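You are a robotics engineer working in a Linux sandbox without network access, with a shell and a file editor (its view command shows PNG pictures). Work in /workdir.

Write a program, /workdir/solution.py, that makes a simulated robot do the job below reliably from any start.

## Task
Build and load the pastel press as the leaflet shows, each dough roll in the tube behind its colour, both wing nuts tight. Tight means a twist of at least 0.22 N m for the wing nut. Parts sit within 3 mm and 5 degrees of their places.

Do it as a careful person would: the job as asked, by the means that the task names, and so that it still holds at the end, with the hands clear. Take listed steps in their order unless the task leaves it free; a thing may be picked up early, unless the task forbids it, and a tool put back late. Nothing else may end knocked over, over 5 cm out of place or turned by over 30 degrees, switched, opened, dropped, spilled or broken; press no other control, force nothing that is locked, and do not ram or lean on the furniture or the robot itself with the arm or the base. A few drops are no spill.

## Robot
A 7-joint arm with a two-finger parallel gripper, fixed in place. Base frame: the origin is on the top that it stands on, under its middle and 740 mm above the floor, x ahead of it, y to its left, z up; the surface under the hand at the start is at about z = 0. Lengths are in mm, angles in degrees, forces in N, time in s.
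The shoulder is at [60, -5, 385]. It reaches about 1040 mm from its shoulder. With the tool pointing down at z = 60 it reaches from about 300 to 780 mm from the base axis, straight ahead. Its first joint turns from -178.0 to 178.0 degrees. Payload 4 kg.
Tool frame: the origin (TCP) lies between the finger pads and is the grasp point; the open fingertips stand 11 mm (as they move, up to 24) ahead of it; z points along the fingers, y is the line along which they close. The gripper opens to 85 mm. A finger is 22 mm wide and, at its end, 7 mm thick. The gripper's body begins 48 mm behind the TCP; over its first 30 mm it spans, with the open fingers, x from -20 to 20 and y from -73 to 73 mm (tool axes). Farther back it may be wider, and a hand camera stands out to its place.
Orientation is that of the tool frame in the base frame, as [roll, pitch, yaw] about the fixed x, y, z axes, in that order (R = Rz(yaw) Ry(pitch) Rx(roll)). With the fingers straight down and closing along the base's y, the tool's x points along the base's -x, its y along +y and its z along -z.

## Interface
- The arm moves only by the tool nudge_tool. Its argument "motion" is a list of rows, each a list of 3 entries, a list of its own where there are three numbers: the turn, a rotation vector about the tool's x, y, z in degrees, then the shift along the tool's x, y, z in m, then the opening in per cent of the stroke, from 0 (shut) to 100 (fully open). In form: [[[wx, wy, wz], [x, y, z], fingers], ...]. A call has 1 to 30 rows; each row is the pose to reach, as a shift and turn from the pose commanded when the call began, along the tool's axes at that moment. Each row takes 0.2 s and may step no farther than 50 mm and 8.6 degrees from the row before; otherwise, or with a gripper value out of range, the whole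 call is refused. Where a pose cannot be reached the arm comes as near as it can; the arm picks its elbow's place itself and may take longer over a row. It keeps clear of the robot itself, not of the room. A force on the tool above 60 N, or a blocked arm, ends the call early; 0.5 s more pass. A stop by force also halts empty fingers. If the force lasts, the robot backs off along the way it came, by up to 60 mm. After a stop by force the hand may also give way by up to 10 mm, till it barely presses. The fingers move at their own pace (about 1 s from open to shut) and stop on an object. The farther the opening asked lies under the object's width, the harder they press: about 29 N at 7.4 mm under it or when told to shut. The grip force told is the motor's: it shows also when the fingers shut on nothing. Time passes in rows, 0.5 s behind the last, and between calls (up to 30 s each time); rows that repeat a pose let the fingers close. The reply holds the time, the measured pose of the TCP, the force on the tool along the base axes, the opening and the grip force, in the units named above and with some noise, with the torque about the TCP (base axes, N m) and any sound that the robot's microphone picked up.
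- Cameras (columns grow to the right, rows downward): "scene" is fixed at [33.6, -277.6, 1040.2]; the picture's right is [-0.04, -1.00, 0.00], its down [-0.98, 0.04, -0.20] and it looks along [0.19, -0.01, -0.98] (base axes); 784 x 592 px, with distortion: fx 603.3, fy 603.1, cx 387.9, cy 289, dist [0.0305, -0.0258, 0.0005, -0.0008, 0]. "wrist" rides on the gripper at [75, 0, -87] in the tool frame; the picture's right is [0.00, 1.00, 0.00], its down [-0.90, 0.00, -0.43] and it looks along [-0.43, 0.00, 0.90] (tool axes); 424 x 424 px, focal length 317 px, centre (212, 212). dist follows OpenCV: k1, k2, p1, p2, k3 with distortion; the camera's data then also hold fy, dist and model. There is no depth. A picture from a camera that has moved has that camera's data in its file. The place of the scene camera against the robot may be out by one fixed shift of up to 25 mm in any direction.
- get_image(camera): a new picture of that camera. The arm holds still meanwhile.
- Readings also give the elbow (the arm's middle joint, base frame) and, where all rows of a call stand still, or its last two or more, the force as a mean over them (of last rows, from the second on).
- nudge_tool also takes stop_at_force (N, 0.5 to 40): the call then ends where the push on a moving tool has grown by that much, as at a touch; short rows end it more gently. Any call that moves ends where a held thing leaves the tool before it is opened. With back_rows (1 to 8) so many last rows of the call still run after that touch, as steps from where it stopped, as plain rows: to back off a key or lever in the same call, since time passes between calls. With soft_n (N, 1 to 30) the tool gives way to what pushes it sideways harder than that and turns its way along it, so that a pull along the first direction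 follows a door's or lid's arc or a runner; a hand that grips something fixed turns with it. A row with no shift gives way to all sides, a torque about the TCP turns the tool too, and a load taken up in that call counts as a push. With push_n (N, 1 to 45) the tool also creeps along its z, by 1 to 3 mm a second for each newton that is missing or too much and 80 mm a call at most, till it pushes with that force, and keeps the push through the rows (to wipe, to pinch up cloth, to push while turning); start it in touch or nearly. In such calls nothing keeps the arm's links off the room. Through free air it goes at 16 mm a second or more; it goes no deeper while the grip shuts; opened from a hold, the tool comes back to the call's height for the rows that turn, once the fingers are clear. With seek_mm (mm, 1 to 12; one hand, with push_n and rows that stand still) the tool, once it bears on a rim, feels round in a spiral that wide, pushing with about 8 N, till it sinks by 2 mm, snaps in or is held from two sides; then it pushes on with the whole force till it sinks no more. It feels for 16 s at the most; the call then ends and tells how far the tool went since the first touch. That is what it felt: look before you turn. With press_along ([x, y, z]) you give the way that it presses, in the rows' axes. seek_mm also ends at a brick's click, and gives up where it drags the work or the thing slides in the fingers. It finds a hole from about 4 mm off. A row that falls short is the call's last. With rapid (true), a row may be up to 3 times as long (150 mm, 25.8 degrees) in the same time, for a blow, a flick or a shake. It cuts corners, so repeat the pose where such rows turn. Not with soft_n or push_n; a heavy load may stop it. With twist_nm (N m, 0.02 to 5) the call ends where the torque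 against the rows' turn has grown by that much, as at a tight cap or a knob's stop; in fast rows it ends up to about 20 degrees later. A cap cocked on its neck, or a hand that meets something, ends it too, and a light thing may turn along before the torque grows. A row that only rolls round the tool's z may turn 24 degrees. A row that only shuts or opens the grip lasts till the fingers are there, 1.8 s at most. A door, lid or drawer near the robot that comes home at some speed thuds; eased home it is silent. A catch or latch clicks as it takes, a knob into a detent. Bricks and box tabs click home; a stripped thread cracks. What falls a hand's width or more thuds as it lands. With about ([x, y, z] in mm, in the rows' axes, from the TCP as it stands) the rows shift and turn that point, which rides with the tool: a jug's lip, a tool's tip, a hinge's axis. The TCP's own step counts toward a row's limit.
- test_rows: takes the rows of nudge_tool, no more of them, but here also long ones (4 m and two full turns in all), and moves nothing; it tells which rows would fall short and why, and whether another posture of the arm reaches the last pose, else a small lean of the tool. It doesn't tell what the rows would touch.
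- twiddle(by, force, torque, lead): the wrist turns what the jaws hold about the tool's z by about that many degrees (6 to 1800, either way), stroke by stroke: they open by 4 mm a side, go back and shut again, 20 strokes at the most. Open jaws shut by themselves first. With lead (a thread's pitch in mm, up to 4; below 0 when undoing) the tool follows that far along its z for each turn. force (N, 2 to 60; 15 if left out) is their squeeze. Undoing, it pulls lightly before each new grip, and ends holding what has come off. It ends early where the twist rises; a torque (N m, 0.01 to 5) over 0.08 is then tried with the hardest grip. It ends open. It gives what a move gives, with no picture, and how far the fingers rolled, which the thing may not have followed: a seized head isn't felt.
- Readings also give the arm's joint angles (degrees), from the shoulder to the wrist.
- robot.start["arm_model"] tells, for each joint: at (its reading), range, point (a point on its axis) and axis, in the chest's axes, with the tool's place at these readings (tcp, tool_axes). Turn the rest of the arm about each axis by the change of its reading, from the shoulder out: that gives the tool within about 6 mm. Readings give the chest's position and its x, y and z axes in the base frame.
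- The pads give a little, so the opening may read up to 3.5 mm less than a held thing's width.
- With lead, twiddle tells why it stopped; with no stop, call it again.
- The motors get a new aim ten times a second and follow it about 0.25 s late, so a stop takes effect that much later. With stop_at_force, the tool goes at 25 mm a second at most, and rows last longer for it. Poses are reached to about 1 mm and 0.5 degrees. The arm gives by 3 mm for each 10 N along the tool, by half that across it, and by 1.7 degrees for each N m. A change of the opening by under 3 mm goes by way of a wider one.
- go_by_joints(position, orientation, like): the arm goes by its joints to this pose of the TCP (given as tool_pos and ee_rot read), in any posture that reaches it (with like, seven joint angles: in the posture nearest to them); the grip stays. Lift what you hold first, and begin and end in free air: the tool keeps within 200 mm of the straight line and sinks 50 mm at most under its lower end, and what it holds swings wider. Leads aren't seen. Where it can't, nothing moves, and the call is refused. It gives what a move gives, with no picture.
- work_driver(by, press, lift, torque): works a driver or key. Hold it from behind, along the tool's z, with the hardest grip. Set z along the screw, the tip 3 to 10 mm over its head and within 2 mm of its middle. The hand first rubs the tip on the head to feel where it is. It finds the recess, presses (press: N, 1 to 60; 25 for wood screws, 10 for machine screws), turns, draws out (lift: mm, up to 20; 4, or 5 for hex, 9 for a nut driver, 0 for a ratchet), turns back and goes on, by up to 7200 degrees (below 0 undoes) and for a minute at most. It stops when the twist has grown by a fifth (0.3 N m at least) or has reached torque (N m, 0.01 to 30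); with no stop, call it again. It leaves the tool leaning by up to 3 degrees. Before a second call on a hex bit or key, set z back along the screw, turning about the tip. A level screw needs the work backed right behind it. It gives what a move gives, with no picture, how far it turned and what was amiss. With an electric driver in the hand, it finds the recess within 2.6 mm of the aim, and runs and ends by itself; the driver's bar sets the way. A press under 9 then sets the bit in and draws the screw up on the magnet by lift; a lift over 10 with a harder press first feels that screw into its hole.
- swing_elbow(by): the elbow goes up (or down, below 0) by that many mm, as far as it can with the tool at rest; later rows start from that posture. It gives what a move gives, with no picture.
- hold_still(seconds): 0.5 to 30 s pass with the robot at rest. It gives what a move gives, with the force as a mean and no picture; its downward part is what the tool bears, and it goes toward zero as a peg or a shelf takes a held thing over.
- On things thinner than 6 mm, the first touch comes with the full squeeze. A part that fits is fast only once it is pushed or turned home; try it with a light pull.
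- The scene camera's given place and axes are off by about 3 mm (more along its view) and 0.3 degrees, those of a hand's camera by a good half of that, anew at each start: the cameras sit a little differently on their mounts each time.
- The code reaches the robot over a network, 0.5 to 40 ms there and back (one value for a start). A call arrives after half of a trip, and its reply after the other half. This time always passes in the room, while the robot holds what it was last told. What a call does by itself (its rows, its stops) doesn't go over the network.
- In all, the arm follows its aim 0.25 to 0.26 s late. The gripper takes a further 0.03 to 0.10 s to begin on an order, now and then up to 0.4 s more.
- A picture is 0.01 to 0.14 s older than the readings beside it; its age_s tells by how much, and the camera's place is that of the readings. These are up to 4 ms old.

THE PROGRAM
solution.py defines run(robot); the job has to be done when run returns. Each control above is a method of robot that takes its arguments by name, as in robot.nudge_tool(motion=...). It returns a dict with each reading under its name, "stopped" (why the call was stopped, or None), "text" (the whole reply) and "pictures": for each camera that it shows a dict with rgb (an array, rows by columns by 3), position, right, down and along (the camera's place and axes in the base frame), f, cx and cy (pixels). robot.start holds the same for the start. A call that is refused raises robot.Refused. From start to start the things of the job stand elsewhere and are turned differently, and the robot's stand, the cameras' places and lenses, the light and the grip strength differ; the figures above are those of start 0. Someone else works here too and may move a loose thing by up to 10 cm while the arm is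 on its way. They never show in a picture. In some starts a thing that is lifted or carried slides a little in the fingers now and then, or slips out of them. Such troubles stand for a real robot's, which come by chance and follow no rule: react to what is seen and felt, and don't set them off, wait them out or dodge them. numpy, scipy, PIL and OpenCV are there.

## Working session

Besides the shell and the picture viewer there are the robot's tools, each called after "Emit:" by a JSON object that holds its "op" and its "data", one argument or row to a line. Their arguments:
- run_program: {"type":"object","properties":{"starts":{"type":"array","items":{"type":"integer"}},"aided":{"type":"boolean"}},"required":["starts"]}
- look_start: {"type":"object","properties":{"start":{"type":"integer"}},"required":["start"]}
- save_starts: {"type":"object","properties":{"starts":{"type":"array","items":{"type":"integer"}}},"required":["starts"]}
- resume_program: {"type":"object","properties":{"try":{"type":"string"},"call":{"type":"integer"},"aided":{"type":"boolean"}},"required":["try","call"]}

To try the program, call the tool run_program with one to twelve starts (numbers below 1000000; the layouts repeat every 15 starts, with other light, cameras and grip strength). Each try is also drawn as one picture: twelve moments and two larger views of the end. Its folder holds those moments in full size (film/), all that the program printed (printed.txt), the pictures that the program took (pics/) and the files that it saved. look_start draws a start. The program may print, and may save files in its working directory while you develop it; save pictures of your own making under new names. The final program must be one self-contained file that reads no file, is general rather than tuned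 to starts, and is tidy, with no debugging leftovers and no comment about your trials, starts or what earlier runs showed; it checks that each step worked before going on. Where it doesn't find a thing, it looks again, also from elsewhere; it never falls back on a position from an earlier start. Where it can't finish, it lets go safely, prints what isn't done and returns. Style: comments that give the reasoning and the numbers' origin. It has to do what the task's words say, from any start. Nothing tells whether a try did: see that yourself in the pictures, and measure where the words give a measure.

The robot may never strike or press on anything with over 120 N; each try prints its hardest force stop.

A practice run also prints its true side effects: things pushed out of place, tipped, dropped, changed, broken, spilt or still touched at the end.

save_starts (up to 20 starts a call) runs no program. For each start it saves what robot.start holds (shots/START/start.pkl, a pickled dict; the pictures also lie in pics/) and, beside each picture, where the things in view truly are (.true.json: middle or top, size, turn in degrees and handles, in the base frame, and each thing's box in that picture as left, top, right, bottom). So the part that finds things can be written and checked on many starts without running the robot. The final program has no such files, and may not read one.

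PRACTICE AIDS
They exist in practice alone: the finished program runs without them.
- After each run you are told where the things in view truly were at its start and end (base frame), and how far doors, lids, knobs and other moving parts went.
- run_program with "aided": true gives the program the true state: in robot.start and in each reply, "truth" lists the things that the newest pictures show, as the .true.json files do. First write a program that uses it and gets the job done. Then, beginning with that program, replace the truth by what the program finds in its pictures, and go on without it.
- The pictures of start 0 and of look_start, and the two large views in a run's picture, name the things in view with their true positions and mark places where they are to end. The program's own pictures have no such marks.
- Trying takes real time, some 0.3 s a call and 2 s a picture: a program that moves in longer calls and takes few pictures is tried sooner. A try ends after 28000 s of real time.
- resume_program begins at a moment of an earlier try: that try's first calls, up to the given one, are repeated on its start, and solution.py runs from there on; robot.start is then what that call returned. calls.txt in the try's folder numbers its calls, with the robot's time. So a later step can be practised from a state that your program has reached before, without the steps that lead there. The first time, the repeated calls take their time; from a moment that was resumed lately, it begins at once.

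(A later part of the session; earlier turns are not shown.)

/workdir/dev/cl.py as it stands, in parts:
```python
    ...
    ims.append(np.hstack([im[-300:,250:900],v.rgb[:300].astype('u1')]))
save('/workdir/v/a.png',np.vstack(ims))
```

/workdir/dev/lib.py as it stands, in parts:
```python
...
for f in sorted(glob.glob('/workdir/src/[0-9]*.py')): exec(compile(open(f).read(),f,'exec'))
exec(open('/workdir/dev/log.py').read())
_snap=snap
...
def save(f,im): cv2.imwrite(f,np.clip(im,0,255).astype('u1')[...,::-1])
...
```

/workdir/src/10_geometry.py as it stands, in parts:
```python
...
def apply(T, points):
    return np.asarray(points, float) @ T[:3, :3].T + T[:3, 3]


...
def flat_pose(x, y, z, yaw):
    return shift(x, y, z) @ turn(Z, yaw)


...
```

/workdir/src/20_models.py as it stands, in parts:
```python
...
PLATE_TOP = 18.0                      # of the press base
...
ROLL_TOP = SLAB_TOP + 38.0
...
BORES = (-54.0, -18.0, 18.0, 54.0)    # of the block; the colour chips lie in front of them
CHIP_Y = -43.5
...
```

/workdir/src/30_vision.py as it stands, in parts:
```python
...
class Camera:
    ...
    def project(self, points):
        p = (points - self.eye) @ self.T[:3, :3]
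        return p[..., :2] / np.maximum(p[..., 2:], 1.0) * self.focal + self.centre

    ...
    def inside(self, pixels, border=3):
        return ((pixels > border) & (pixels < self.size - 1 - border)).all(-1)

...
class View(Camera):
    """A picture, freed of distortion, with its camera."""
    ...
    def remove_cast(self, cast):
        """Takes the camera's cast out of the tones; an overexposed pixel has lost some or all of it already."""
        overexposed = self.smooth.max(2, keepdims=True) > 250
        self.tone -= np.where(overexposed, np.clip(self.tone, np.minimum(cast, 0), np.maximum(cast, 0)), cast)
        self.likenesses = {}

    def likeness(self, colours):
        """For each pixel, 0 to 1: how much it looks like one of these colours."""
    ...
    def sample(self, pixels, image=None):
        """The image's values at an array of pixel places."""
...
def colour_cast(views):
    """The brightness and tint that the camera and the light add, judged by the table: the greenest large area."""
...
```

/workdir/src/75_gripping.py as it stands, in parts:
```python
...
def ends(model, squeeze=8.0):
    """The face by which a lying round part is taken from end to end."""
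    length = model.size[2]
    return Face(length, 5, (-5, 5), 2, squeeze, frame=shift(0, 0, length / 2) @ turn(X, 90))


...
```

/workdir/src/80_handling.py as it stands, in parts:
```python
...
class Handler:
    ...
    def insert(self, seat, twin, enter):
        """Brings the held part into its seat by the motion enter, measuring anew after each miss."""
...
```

Emit:
{"op": "run_program", "data": {
  "starts": [90,91,92,93,94,95,96,97,102,104]
}}

```text
start 90: the program ran to its end; ended at 1861 s after 864 calls; force stops 0; side effects: none; picture: runs/021_start90/film.png
truly, at the start (base frame, mm): pastel press base middle [150.0, -217.0, 76.0], turned -156.0 degrees; plaster slab middle [182.0, 0.0, 16.0], turned -90.0 degrees; mould block middle [262.0, 5.0, 19.0], turned -90.0 degrees; pressure bar middle [332.0, 0.0, 16.0], turned -90.0 degrees; mould tube middle [300.0, -427.0, 36.0], turned -90.0 degrees; yellow dough roll middle [184.0, -531.0, 27.0], turned -90.0 degrees; ram middle [-5.0, -313.0, 20.0], turned 93.0 degrees; mould tube middle [300.0, -479.0, 36.0], turned -90.0 degrees; blue dough roll middle [184.0, -427.0, 27.0], turned -90.0 degrees; ram middle [112.0, -503.0, 20.0], turned -40.0 degrees; mould tube middle [300.0, -531.0, 36.0], turned -90.0 degrees; brown dough roll middle [184.0, -583.0, 27.0], turned -90.0 degrees; ram middle [412.0, -504.0, 20.0], turned -103.0 degrees; mould tube middle [300.0, -583.0, 36.0], turned -90.0 degrees; white dough roll middle [184.0, -479.0, 27.0], turned -90.0 degrees; ram middle [267.0, -661.0, 20.0], turned -126.0 degrees
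truly, at the end (base frame, mm): pastel press base middle [136.0, -260.0, 76.0], turned -151.0 degrees; plaster slab middle [138.0, -260.0, 31.0], turned 29.0 degrees; mould block middle [137.0, -259.0, 50.0], turned -151.0 degrees; pressure bar middle [132.0, -260.0, 125.0], turned 29.0 degrees; mould tube middle [89.0, -285.0, 65.0], turned 118.0 degrees; mould tube middle [119.0, -268.0, 66.0], turned -141.0 degrees; mould tube middle [183.0, -233.0, 69.0], turned -120.0 degrees; mould tube middle [152.0, -250.0, 68.0], turned 119.0 degrees; wing nut middle [213.0, -215.0, 149.0], turned 59.0 degrees; wing nut middle [52.0, -304.0, 141.0], turned 119.0 degrees; press board middle [263.0, -250.0, 9.0], turned -90.0 degrees; press leaflet middle [546.0, -331.0, 133.0], turned -87.0 degrees
Mishap: the block slipped out of the fingers.
Mishap: the tube slipped out of the fingers.
Mishap: the fingers didn't close right on the ram.
Mishap: the wing nut slipped out of the fingers.
The press is built and loaded, both wing nuts tight.

start 91: the program ran to its end; ended at 1321 s after 633 calls; force stops 0; side effects: none; picture: runs/021_start91/film.png
truly, at the start (base frame, mm): pastel press base middle [401.0, -94.0, 78.0], turned -45.0 degrees; plaster slab middle [222.0, -58.0, 14.0], turned -138.0 degrees; mould block middle [252.0, 118.0, 19.0], turned -45.0 degrees; pressure bar middle [332.0, 134.0, 16.0], turned 128.0 degrees; mould tube middle [585.0, -161.0, 36.0], turned -45.0 degrees; yellow dough roll middle [576.0, -316.0, 27.0], turned -45.0 degrees; ram middle [347.0, -300.0, 20.0], turned -70.0 degrees; mould tube middle [622.0, -197.0, 36.0], turned -45.0 degrees; blue dough roll middle [503.0, -243.0, 27.0], turned -45.0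 degrees; ram middle [523.0, -383.0, 20.0], turned -57.0 degrees; mould tube middle [658.0, -234.0, 36.0], turned -45.0 degrees; brown dough roll middle [613.0, -353.0, 27.0], turned -45.0 degrees; ram middle [295.0, -175.0, 20.0], turned -168.0 degrees; mould tube middle [695.0, -271.0, 36.0], turned -45.0 degrees; white dough roll middle [540.0, -279.0, 27.0], turned -45.0 degrees; ram middle [513.0, -173.0, 28.0], turned 31.0 degrees
truly, at the end (base frame, mm): pastel press base middle [401.0, -95.0, 78.0], turned -45.0 degrees; plaster slab middle [401.0, -95.0, 34.0], turned -45.0 degrees; mould block middle [401.0, -94.0, 53.0], turned -45.0 degrees; pressure bar middle [402.0, -95.0, 128.0], turned -45.0 degrees; mould tube middle [363.0, -56.0, 69.0], turned -31.0 degrees; mould tube middle [388.0, -82.0, 69.0], turned -14.0 degrees; mould tube middle [413.0, -106.0, 69.0], turned -16.0 degrees; mould tube middle [439.0, -132.0, 69.0], turned -104.0 degrees; wing nut middle [336.0, -30.0, 148.0], turned 172.0 degrees; wing nut middle [466.0, -160.0, 147.0], turned 108.0 degrees; press board middle [433.0, -63.0, 9.0], turned -45.0 degrees; press leaflet middle [582.0, 140.0, 133.0], turned -40.0 degrees
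The press is built and loaded, both wing nuts tight.

start 92: the program ran to its end; ended at 1226 s after 607 calls; force stops 0; side effects: none; picture: runs/021_start92/film.png
truly, at the start (base frame, mm): pastel press base middle [401.0, -94.0, 78.0], turned -45.0 degrees; plaster slab middle [199.0, 58.0, 16.0], turned -45.0 degrees; mould block middle [252.0, 118.0, 19.0], turned -45.0 degrees; pressure bar middle [279.0, 232.0, 16.0], turned 132.0 degrees; mould tube middle [585.0, -161.0, 36.0], turned -45.0 degrees; yellow dough roll middle [576.0, -316.0, 27.0], turned -45.0 degrees; ram middle [299.0, -259.0, 20.0], turned 112.0 degrees; mould tube middle [622.0, -197.0, 36.0], turned -45.0 degrees; blue dough roll middle [503.0, -243.0, 27.0], turned -45.0 degrees; ram middle [504.0, -42.0, 28.0], turned -77.0 degrees; mould tube middle [658.0, -234.0, 36.0], turned -45.0 degrees; brown dough roll middle [613.0, -353.0, 27.0], turned -45.0 degrees; ram middle [266.0, -186.0, 20.0], turned 82.0 degrees; mould tube middle [695.0, -271.0, 36.0], turned -45.0 degrees; white dough roll middle [540.0, -279.0, 27.0], turned -45.0 degrees; ram middle [555.0, -136.0, 28.0], turned -150.0 degrees
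truly, at the end (base frame, mm): pastel press base middle [401.0, -94.0, 78.0], turned -45.0 degrees; plaster slab middle [402.0, -94.0, 34.0], turned 135.0 degrees; mould block middle [402.0, -93.0, 53.0], turned -45.0 degrees; pressure bar middle [401.0, -93.0, 128.0], turned -45.0 degrees; mould tube middle [364.0, -56.0, 69.0], turned 150.0 degrees; mould tube middle [389.0, -80.0, 69.0], turned 0.0 degrees; mould tube middle [415.0, -106.0, 69.0], turned 15.0 degrees; mould tube middle [440.0, -131.0, 69.0], turned 60.0 degrees; wing nut middle [336.0, -29.0, 148.0], turned 154.0 degrees; wing nut middle [466.0, -159.0, 147.0], turned -146.0 degrees; press board middle [433.0, -62.0, 9.0], turned -45.0 degrees; press leaflet middle [697.0, 88.0, 133.0], turned -51.0 degrees
The press is built and loaded, both wing nuts tight.

start 93: the program ran to its end; ended at 1280 s after 609 calls; force stops 0; side effects: none; picture: runs/021_start93/film.png
truly, at the start (base frame, mm): pastel press base middle [512.0, 49.0, 70.0], turned -16.0 degrees; plaster slab middle [277.0, 125.0, 14.0], turned -120.0 degrees; mould block middle [95.0, 262.0, 19.0], turned 0.0 degrees; pressure bar middle [100.0, 332.0, 16.0], turned 0.0 degrees; mould tube middle [527.0, 300.0, 36.0], turned 0.0 degrees; yellow dough roll middle [631.0, 184.0, 27.0], turned 0.0 degrees; ram middle [696.0, 50.0, 20.0], turned 88.0 degrees; mould tube middle [579.0, 300.0, 36.0], turned 0.0 degrees; blue dough roll middle [527.0, 184.0, 27.0], turned 0.0 degrees; ram middle [600.0, 362.0, 28.0], turned 136.0 degrees; mould tube middle [631.0, 300.0, 36.0], turned 0.0 degrees; brown dough roll middle [683.0, 184.0, 27.0], turned 0.0 degrees; ram middle [453.0, 229.0, 28.0], turned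 -156.0 degrees; mould tube middle [683.0, 300.0, 36.0], turned 0.0 degrees; white dough roll middle [579.0, 184.0, 27.0], turned 0.0 degrees; ram middle [750.0, 288.0, 20.0], turned -2.0 degrees
truly, at the end (base frame, mm): pastel press base middle [512.0, 49.0, 70.0], turned -16.0 degrees; plaster slab middle [512.0, 49.0, 26.0], turned -17.0 degrees; mould block middle [512.0, 50.0, 45.0], turned -16.0 degrees; pressure bar middle [512.0, 50.0, 120.0], turned -16.0 degrees; mould tube middle [529.0, 45.0, 61.0], turned 28.0 degrees; wing nut middle [600.0, 23.0, 139.0], turned 33.0 degrees; wing nut middle [424.0, 75.0, 140.0], turned -141.0 degrees; press board middle [350.0, 262.0, 9.0], turned 0.0 degrees
The press is built and loaded, both wing nuts tight.

start 94: the program ran to its end; ended at 1266 s after 617 calls; force stops 0; side effects: none; picture: runs/021_start94/film.png
truly, at the start (base frame, mm): pastel press base middle [181.0, -276.0, 77.0], turned -177.0 degrees; plaster slab middle [200.0, -92.0, 16.0], turned -91.0 degrees; mould block middle [280.0, -88.0, 19.0], turned -91.0 degrees; pressure bar middle [376.0, -14.0, 16.0], turned -87.0 degrees; mould tube middle [314.0, -520.0, 36.0], turned -91.0 degrees; yellow dough roll middle [197.0, -623.0, 27.0], turned -91.0 degrees; ram middle [325.0, -293.0, 28.0], turned 28.0 degrees; mould tube middle [313.0, -572.0, 36.0], turned -91.0 degrees; blue dough roll middle [198.0, -519.0, 27.0], turned -91.0 degrees; ram middle [117.0, -409.0, 20.0], turned 8.0 degrees; mould tube middle [313.0, -624.0, 36.0], turned -91.0 degrees; brown dough roll middle [196.0, -675.0, 27.0], turned -91.0 degrees; ram middle [40.0, -707.0, 20.0], turned -119.0 degrees; mould tube middle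 [312.0, -676.0, 36.0], turned -91.0 degrees; white dough roll middle [197.0, -571.0, 27.0], turned -91.0 degrees; ram middle [340.0, -462.0, 28.0], turned -138.0 degrees
truly, at the end (base frame, mm): pastel press base middle [179.0, -276.0, 77.0], turned -178.0 degrees; plaster slab middle [180.0, -275.0, 32.0], turned -178.0 degrees; mould block middle [180.0, -276.0, 51.0], turned 2.0 degrees; pressure bar middle [178.0, -276.0, 126.0], turned -178.0 degrees; mould tube middle [233.0, -274.0, 69.0], turned 92.0 degrees; mould tube middle [198.0, -275.0, 68.0], turned 32.0 degrees; mould tube middle [162.0, -276.0, 67.0], turned -163.0 degrees; mould tube middle [126.0, -278.0, 67.0], turned 167.0 degrees; wing nut middle [270.0, -272.0, 148.0], turned 146.0 degrees; wing nut middle [86.0, -279.0, 144.0], turned 139.0 degrees; press board middle [278.0, -343.0, 9.0], turned -91.0 degrees; press leaflet middle [534.0, -400.0, 133.0], turned -97.0 degrees
The press is built and loaded, both wing nuts tight.

start 95: the program ran to its end; ended at 1373 s after 658 calls; force stops 0; side effects: none; picture: runs/021_start95/film.png
truly, at the start (base frame, mm): pastel press base middle [331.0, -204.0, 74.0], turned -14.0 degrees; plaster slab middle [199.0, 58.0, 16.0], turned -45.0 degrees; mould block middle [252.0, 118.0, 19.0], turned -45.0 degrees; pressure bar middle [303.0, 197.0, 16.0], turned -29.0 degrees; mould tube middle [585.0, -161.0, 36.0], turned -45.0 degrees; yellow dough roll middle [576.0, -316.0, 27.0], turned -45.0 degrees; ram middle [526.0, -444.0, 20.0], turned -52.0 degrees; mould tube middle [622.0, -197.0, 36.0], turned -45.0 degrees; blue dough roll middle [503.0, -243.0, 27.0], turned -45.0 degrees; ram middle [564.0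, -400.0, 20.0], turned -139.0 degrees; mould tube middle [658.0, -234.0, 36.0], turned -45.0 degrees; brown dough roll middle [613.0, -353.0, 27.0], turned -45.0 degrees; ram middle [651.0, -129.0, 28.0], turned -46.0 degrees; mould tube middle [695.0, -271.0, 36.0], turned -45.0 degrees; white dough roll middle [540.0, -279.0, 27.0], turned -45.0 degrees; ram middle [773.0, -155.0, 20.0], turned -99.0 degrees
truly, at the end (base frame, mm): pastel press base middle [330.0, -204.0, 74.0], turned -14.0 degrees; plaster slab middle [331.0, -203.0, 30.0], turned -14.0 degrees; mould block middle [331.0, -204.0, 49.0], turned -14.0 degrees; pressure bar middle [328.0, -205.0, 124.0], turned -14.0 degrees; mould tube middle [314.0, -199.0, 65.0], turned -44.0 degrees; mould tube middle [278.0, -191.0, 64.0], turned -30.0 degrees; mould tube middle [349.0, -208.0, 66.0], turned -45.0 degrees; mould tube middle [384.0, -217.0, 68.0], turned -29.0 degrees; wing nut middle [239.0, -183.0, 141.0], turned -62.0 degrees; wing nut middle [417.0, -228.0, 146.0], turned 94.0 degrees; press board middle [433.0, -62.0, 9.0], turned -45.0 degrees
The press is built and loaded, both wing nuts tight.

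start 96: the program ran to its end; ended at 1319 s after 670 calls; force stops 0; side effects: none; picture: runs/021_start96/film.png
truly, at the start (base frame, mm): pastel press base middle [354.0, 154.0, 76.0], turned -77.0 degrees; plaster slab middle [197.0, 134.0, 15.0], turned -91.0 degrees; mould block middle [95.0, 262.0, 19.0], turned 0.0 degrees; pressure bar middle [100.0, 332.0, 16.0], turned 0.0 degrees; mould tube middle [527.0, 300.0, 36.0], turned 0.0 degrees; yellow dough roll middle [631.0, 184.0, 27.0], turned 0.0 degrees; ram middle [236.0, 356.0, 28.0], turned 81.0 degrees; mould tube middle [579.0, 300.0, 36.0], turned 0.0 degrees; blue dough roll middle [527.0, 184.0, 27.0], turned 0.0 degrees; ram middle [628.0, 127.0, 20.0], turned 33.0 degrees; mould tube middle [631.0, 300.0, 36.0], turned 0.0 degrees; brown dough roll middle [683.0, 184.0, 27.0], turned 0.0 degrees; ram middle [555.0, 124.0, 10.0], turned 8.0 degrees; mould tube middle [683.0, 300.0, 36.0], turned 0.0 degrees; white dough roll middle [579.0, 184.0, 27.0], turned 0.0 degrees; ram middle [722.0, 346.0, 28.0], turned -111.0 degrees
truly, at the end (base frame, mm): pastel press base middle [354.0, 152.0, 76.0], turned -78.0 degrees; plaster slab middle [354.0, 153.0, 32.0], turned 102.0 degrees; mould block middle [355.0, 152.0, 51.0], turned 102.0 degrees; pressure bar middle [354.0, 150.0, 126.0], turned -78.0 degrees; mould tube middle [352.0, 170.0, 68.0], turned -33.0 degrees; mould tube middle [343.0, 204.0, 69.0], turned -78.0 degrees; mould tube middle [359.0, 135.0, 67.0], turned -33.0 degrees; mould tube middle [367.0, 99.0, 66.0], turned -63.0 degrees; wing nut middle [335.0, 240.0, 148.0], turned 69.0 degrees; wing nut middle [373.0, 60.0, 143.0], turned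 170.0 degrees; press board middle [350.0, 262.0, 9.0], turned 0.0 degrees; press leaflet middle [314.0, 527.0, 133.0], turned -7.0 degrees
The press is built and loaded, both wing nuts tight.

start 97: the program ran to its end; ended at 1285 s after 615 calls; force stops 0; side effects: none; picture: runs/021_start97/film.png
truly, at the start (base frame, mm): pastel press base middle [350.0, 217.0, 78.0], turned 0.0 degrees; mould block middle [95.0, 262.0, 19.0], turned 0.0 degrees; pressure bar middle [100.0, 332.0, 16.0], turned 0.0 degrees; mould tube middle [527.0, 300.0, 36.0], turned 0.0 degrees; yellow dough roll middle [631.0, 184.0, 27.0], turned 0.0 degrees; ram middle [593.0, 443.0, 20.0], turned -24.0 degrees; mould tube middle [579.0, 300.0, 36.0], turned 0.0 degrees; blue dough roll middle [527.0, 184.0, 27.0], turned 0.0 degrees; ram middle [552.0, 391.0, 20.0], turned 67.0 degrees; mould tube middle [631.0, 300.0, 36.0], turned 0.0 degrees; brown dough roll middle [683.0, 184.0, 27.0], turned 0.0 degrees; ram middle [666.0, 113.0, 10.0], turned -2.0 degrees; mould tube middle [683.0, 300.0, 36.0], turned 0.0 degrees; white dough roll middle [579.0, 184.0, 27.0], turned 0.0 degrees; ram middle [786.0, 143.0, 20.0], turned -23.0 degrees; wing nut middle [334.0, 343.0, 20.0], turned 121.0 degrees
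truly, at the end (base frame, mm): pastel press base middle [350.0, 217.0, 78.0], turned 0.0 degrees; plaster slab middle [350.0, 216.0, 34.0], turned -180.0 degrees; mould block middle [351.0, 216.0, 53.0], turned 180.0 degrees; pressure bar middle [351.0, 217.0, 128.0], turned 0.0 degrees; mould tube middle [297.0, 216.0, 69.0], turned 60.0 degrees; mould tube middle [333.0, 216.0, 69.0], turned 60.0 degrees; mould tube middle [368.0, 215.0, 69.0], turned 15.0 degrees; mould tube middle [405.0, 216.0, 69.0], turned 74.0 degrees; wing nut middle [258.0, 217.0, 148.0], turned -149.0 degrees; wing nut middle [442.0, 216.0, 147.0], turned -99.0 degrees; press board middle [350.0, 262.0, 9.0], turned 0.0 degrees; press leaflet middle [296.0, 522.0, 133.0], turned -2.0 degrees
The press is built and loaded, both wing nuts tight.

start 102: the program ran to its end; ended at 1412 s after 671 calls; force stops 0; side effects: none; picture: runs/021_start102/film.png
truly, at the start (base frame, mm): pastel press base middle [288.0, 103.0, 75.0], turned 59.0 degrees; plaster slab middle [-5.0, 397.0, 13.0], turned 176.0 degrees; mould block middle [45.0, 262.0, 19.0], turned 0.0 degrees; pressure bar middle [50.0, 332.0, 16.0], turned 0.0 degrees; mould tube middle [477.0, 300.0, 36.0], turned 0.0 degrees; yellow dough roll middle [581.0, 184.0, 27.0], turned 0.0 degrees; ram middle [442.0, 198.0, 28.0], turned 31.0 degrees; mould tube middle [529.0, 300.0, 36.0], turned 0.0 degrees; blue dough roll middle [477.0, 184.0, 27.0], turned 0.0 degrees; ram middle [644.0, 438.0, 20.0], turned 105.0 degrees; mould tube middle [581.0, 300.0, 36.0], turned 0.0 degrees; brown dough roll middle [633.0, 184.0, 27.0], turned 0.0 degrees; ram middle [676.0, 280.0, 28.0], turned -99.0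 degrees; mould tube middle [633.0, 300.0, 36.0], turned 0.0 degrees; white dough roll middle [529.0, 184.0, 27.0], turned 0.0 degrees; ram middle [505.0, 346.0, 28.0], turned 86.0 degrees
truly, at the end (base frame, mm): pastel press base middle [333.0, 119.0, 75.0], turned 72.0 degrees; plaster slab middle [333.0, 120.0, 31.0], turned -108.0 degrees; mould block middle [333.0, 119.0, 50.0], turned 72.0 degrees; pressure bar middle [332.0, 116.0, 124.0], turned 72.0 degrees; mould tube middle [327.0, 101.0, 65.0], turned -169.0 degrees; mould tube middle [338.0, 136.0, 67.0], turned 71.0 degrees; mould tube middle [315.0, 67.0, 64.0], turned 132.0 degrees; mould tube middle [348.0, 170.0, 69.0], turned -34.0 degrees; wing nut middle [304.0, 29.0, 141.0], turned -26.0 degrees; wing nut middle [362.0, 203.0, 148.0], turned -27.0 degrees; press board middle [301.0, 262.0, 9.0], turned 0.0 degrees
Mishap: the arm can't get there.
The press is built and loaded, both wing nuts tight.

start 104: the program ran to its end; ended at 1324 s after 641 calls; force stops 0; side effects: none; picture: runs/021_start104/film.png
truly, at the start (base frame, mm): pastel press base middle [312.0, -62.0, 77.0], turned 50.0 degrees; plaster slab middle [164.0, 93.0, 16.0], turned -45.0 degrees; mould block middle [274.0, 272.0, 17.0], turned -45.0 degrees; pressure bar middle [270.0, 199.0, 16.0], turned -45.0 degrees; mould tube middle [549.0, -125.0, 36.0], turned -45.0 degrees; yellow dough roll middle [541.0, -281.0, 27.0], turned -45.0 degrees; ram middle [537.0, 24.0, 20.0], turned 10.0 degrees; mould tube middle [586.0, -162.0, 36.0], turned -45.0 degrees; blue dough roll middle [467.0, -207.0, 27.0], turned -45.0 degrees; ram middle [371.0, -215.0, 20.0], turned 129.0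 degrees; mould tube middle [623.0, -199.0, 36.0], turned -45.0 degrees; brown dough roll middle [578.0, -318.0, 27.0], turned -45.0 degrees; ram middle [609.0, -64.0, 20.0], turned -47.0 degrees; mould tube middle [660.0, -235.0, 36.0], turned -45.0 degrees; white dough roll middle [504.0, -244.0, 27.0], turned -45.0 degrees; ram middle [517.0, -451.0, 20.0], turned 128.0 degrees
truly, at the end (base frame, mm): pastel press base middle [330.0, -66.0, 77.0], turned 60.0 degrees; plaster slab middle [330.0, -66.0, 33.0], turned -120.0 degrees; mould block middle [330.0, -66.0, 52.0], turned -120.0 degrees; pressure bar middle [329.0, -66.0, 126.0], turned -120.0 degrees; mould tube middle [302.0, -113.0, 67.0], turned -76.0 degrees; mould tube middle [321.0, -82.0, 68.0], turned -105.0 degrees; mould tube middle [340.0, -51.0, 68.0], turned -176.0 degrees; ram middle [339.0, -52.0, 99.0], turned -33.0 degrees; mould tube middle [358.0, -20.0, 69.0], turned -30.0 degrees; ram middle [358.0, -20.0, 99.0], turned -112.0 degrees; wing nut middle [284.0, -146.0, 145.0], turned -50.0 degrees; press board middle [398.0, -27.0, 9.0], turned -45.0 degrees
The press is built and loaded, both wing nuts tight.
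```

View /workdir/runs/021_start90/film.png

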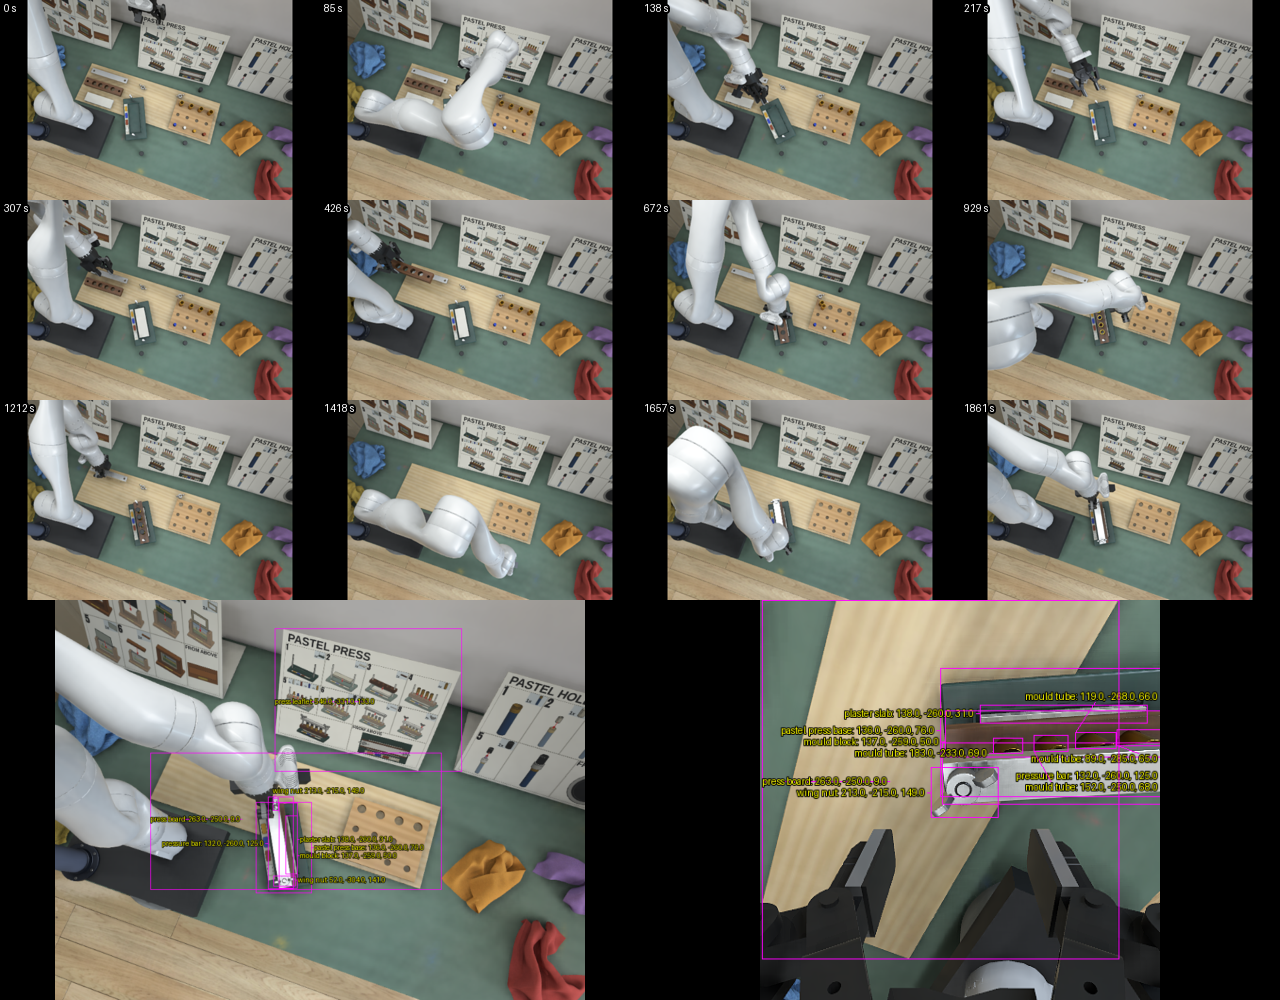

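```bash
cd /workdir && cp solution.py old/solution_021.py && ls runs/021_start90 runs/021_start90/film && ls runs/021_start90/pics | wc -l && ls runs/021_start90/pics | tail -5 && head -c 1500 runs/021_start90/calls.txt; tail -n 25 runs/021_start90/calls.txt | cut -c1-220
```

```text
runs/021_start90:
calls.txt
film
film.png
pics
printed.txt
solution.py

runs/021_start90/film:
00_0s.png
01_85s.png
02_138s.png
03_217s.png
04_307s.png
05_426s.png
06_672s.png
07_929s.png
08_1212s.png
09_1418s.png
10_1657s.png
11_1861s.png
326
863_wrist.png
894_wrist.json
894_wrist.png
908_wrist.json
908_wrist.png
1 2.7 s nudge_tool
2 8.7 s nudge_tool
3 8.7 s get_image
4 11.5 s nudge_tool
5 11.5 s get_image
6 14.3 s go_by_joints
7 16.8 s nudge_tool
8 16.9 s get_image
9 19.8 s nudge_tool
10 19.8 s get_image
11 22.1 s nudge_tool
12 22.1 s get_image
13 24.6 s nudge_tool
14 24.6 s get_image
15 57.4 s nudge_tool
16 57.4 s get_image
17 60.5 s nudge_tool
18 60.5 s get_image
19 65.6 s nudge_tool
20 65.6 s get_image
21 85.4 s nudge_tool
22 86.7 s nudge_tool
23 90.3 s go_by_joints
24 95.9 s nudge_tool
25 99.3 s nudge_tool
26 99.3 s get_image
27 103.7 s nudge_tool
28 105.0 s nudge_tool
29 109.4 s nudge_tool
30 111.1 s nudge_tool
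31 113.2 s nudge_tool
32 117.8 s nudge_tool
33 117.8 s get_image
34 119.1 s nudge_tool
35 123.3 s go_by_joints
36 128.7 s nudge_tool
37 133.2 s nudge_tool
38 133.2 s get_image
39 134.6 s nudge_tool
40 138.0 s go_by_joints
41 141.6 s nudge_tool
42 141.6 s get_image
43 155.2 s nudge_tool
44 155.2 s get_image
45 158.9 s nudge_tool
46 158.9 s get_image
47 164.3 s nudge_tool
48 164.3 s get_image
49 169.2 s nudge_tool
50 175.3 s nudge_tool
51 175.4 s get_image
52 179.6 s nudge_tool
53 180.9 s nudge_tool
54 185.3 s nudge_tool
55 187.0 s nudge_tool
56 189.2 s nudge_tool
57 191.2 s nudge_tool
58 194.7 s go_by_joints
59 197.4 s nudge_tool
60 197.5 s get_image
61 202.0 s nudge_tool
62 202.1 s get_image
63 207.6 s nudge_tool
64 207.6 s get_image
65 216.7 s nudge_tool
66 220.9 s nudge_tool
67 220.9 s get_image
68 222.4 s nudge_tool
69 225.2 s nudge_tool
70 226.5 s nudge_tool
71 227.8 840 1825.0 s nudge_tool
841 1826.2 s nudge_tool
842 1827.3 s nudge_tool
843 1828.8 s nudge_tool
844 1831.3 s nudge_tool
845 1832.6 s nudge_tool
846 1833.9 s nudge_tool
847 1835.0 s nudge_tool
848 1836.8 s nudge_tool
849 1837.7 s nudge_tool
850 1839.8 s nudge_tool
851 1839.9 s get_image
852 1843.7 s nudge_tool
853 1844.7 s nudge_tool
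854 1846.8 s nudge_tool
855 1847.9 s nudge_tool
856 1849.2 s nudge_tool
857 1851.5 s nudge_tool
858 1852.9 s nudge_tool
859 1854.2 s nudge_tool
860 1855.5 s nudge_tool
861 1856.9 s nudge_tool
862 1858.6 s nudge_tool
863 1860.3 s nudge_tool
864 1861.5 s nudge_tool
```

```bash
cd /workdir && cat runs/021_start90/pics/894_wrist.json; echo; ls runs/021_start91/pics | grep png | tr '\n' ' '; cat > dev/ver.py <<'P'
# ver.py batch start:x,y,z,yaw ... : for each try, the picture that shows most rolls in the tubes, turned to the base
import sys,json; sys.path.insert(0,'/workdir/dev')
from lib import *
from PIL import Image
tiles=[]
for a in sys.argv[2:]:
    s,v=a.split(':'); x,y,z,yaw=map(float,v.split(','))
    fs=sorted(glob.glob('/workdir/runs/%s_start%s/pics/*_wrist.png'%(sys.argv[1],s)),key=lambda f:int(f.split('/')[-1].split('_')[0]))
    def load(f):
        d=json.load(open(f[:-4]+'.json')); d['rgb']=np.array(Image.open(f).convert('RGB')); return View(d)
    cast=colour_cast([load(f) for f in fs[1:7]]); B=flat_pose(x,y,z-70,yaw); best=(-1,)
    for f in fs[len(fs)//3:]:
        v=load(f); v.remove_cast(cast)
        mouths=apply(B,[(b,0,ROLL_TOP+4) for b in BORES]); chips=apply(B,[(b,CHIP_Y,PLATE_TOP) for b in BORES])
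        if not v.inside(v.project(np.vstack([mouths,chips])),8).all() or np.linalg.norm(v.eye-mouths.mean(0))>300: continue
        sc=0
        for c in ('blue','brown','pale','yellow'):
            L=cv2.blur(v.likeness((c,)),(5,5)); g=np.array([(i,j) for i in range(-7,8) for j in range(-7,8)])
            sc+=max(v.sample(p+g,L).max() for p in v.project(mouths))
        sc-=2*max(v.sample(p+g,cv2.blur(v.likeness(('black',)),(15,15))).max() for p in v.project(mouths))*0.25
        if sc>best[0]: best=sc,f,v
    sc,f,v=best
    u,w=np.meshgrid(np.linspace(-95,95,420),np.linspace(45,-75,265))
    im=v.sample(v.project(apply(B,np.dstack([u,w,0*u+60]))),v.rgb).copy()
    cv2.putText(im,'%s %s'%(s,f.split('/')[-1][:3]),(3,16),0,0.6,(255,0,255),2); tiles.append(im)
while len(tiles)%3: tiles.append(0*tiles[0])
save('/workdir/v/a.png',np.vstack([np.hstack(tiles[i:i+3]) for i in range(0,len(tiles),3)]))
P
python3 dev/ver.py 021 90:136,-260,76,-151 91:401,-95,78,-45 92:401,-94,78,-45 93:512,49,70,-16 94:179,-276,77,-178 95:330,-204,74,-14 96:354,152,76,-78 97:350,217,78,0 102:333,119,75,72 104:330,-66,77,60
```

```text
{"position": [27.6, -378.8, 306.9], "right": [-0.9731, 0.2231, -0.0573], "down": [0.1762, 0.8813, 0.4384], "along": [0.1483, 0.4166, -0.8969], "f": 316.7, "cx": 212.0, "cy": 212.0, "age_s": 0.125}
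000_scene.png 000_wrist.png 004_wrist.png 006_wrist.png 009_wrist.png 011_wrist.png 013_wrist.png 016_wrist.png 019_wrist.png 023_wrist.png 025_wrist.png 033_wrist.png 039_wrist.png 047_wrist.png 058_wrist.png 064_wrist.png 071_wrist.png 083_wrist.png 089_wrist.png 094_wrist.png 098_wrist.png 112_wrist.png 117_wrist.png 123_wrist.png 127_wrist.png 139_wrist.png 142_wrist.png 148_wrist.png 151_wrist.png 161_wrist.png 165_wrist.png 170_wrist.png 174_wrist.png 183_wrist.png 189_wrist.png 195_wrist.png 198_wrist.png 207_wrist.png 210_wrist.png 215_wrist.png 219_wrist.png 227_wrist.png 233_wrist.png 238_wrist.png 241_wrist.png 252_wrist.png 255_wrist.png 260_wrist.png 264_wrist.png 272_wrist.png 278_wrist.png 283_wrist.png 286_wrist.png 297_wrist.png 302_wrist.png 307_wrist.png 313_wrist.png 322_wrist.png 325_wrist.png 331_wrist.png 336_wrist.png 345_wrist.png 349_wrist.png 354_wrist.png 357_wrist.png 366_wrist.png 370_wrist.png 375_wrist.png 380_wrist.png 392_wrist.png 395_wrist.png 400_wrist.png 406_wrist.png 417_wrist.png 420_wrist.png 426_wrist.png 429_wrist.png 450_wrist.png 455_wrist.png 458_wrist.png 479_wrist.png 538_wrist.png 597_wrist.png 618_wrist.png 641_wrist.png 673_wrist.png 
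```

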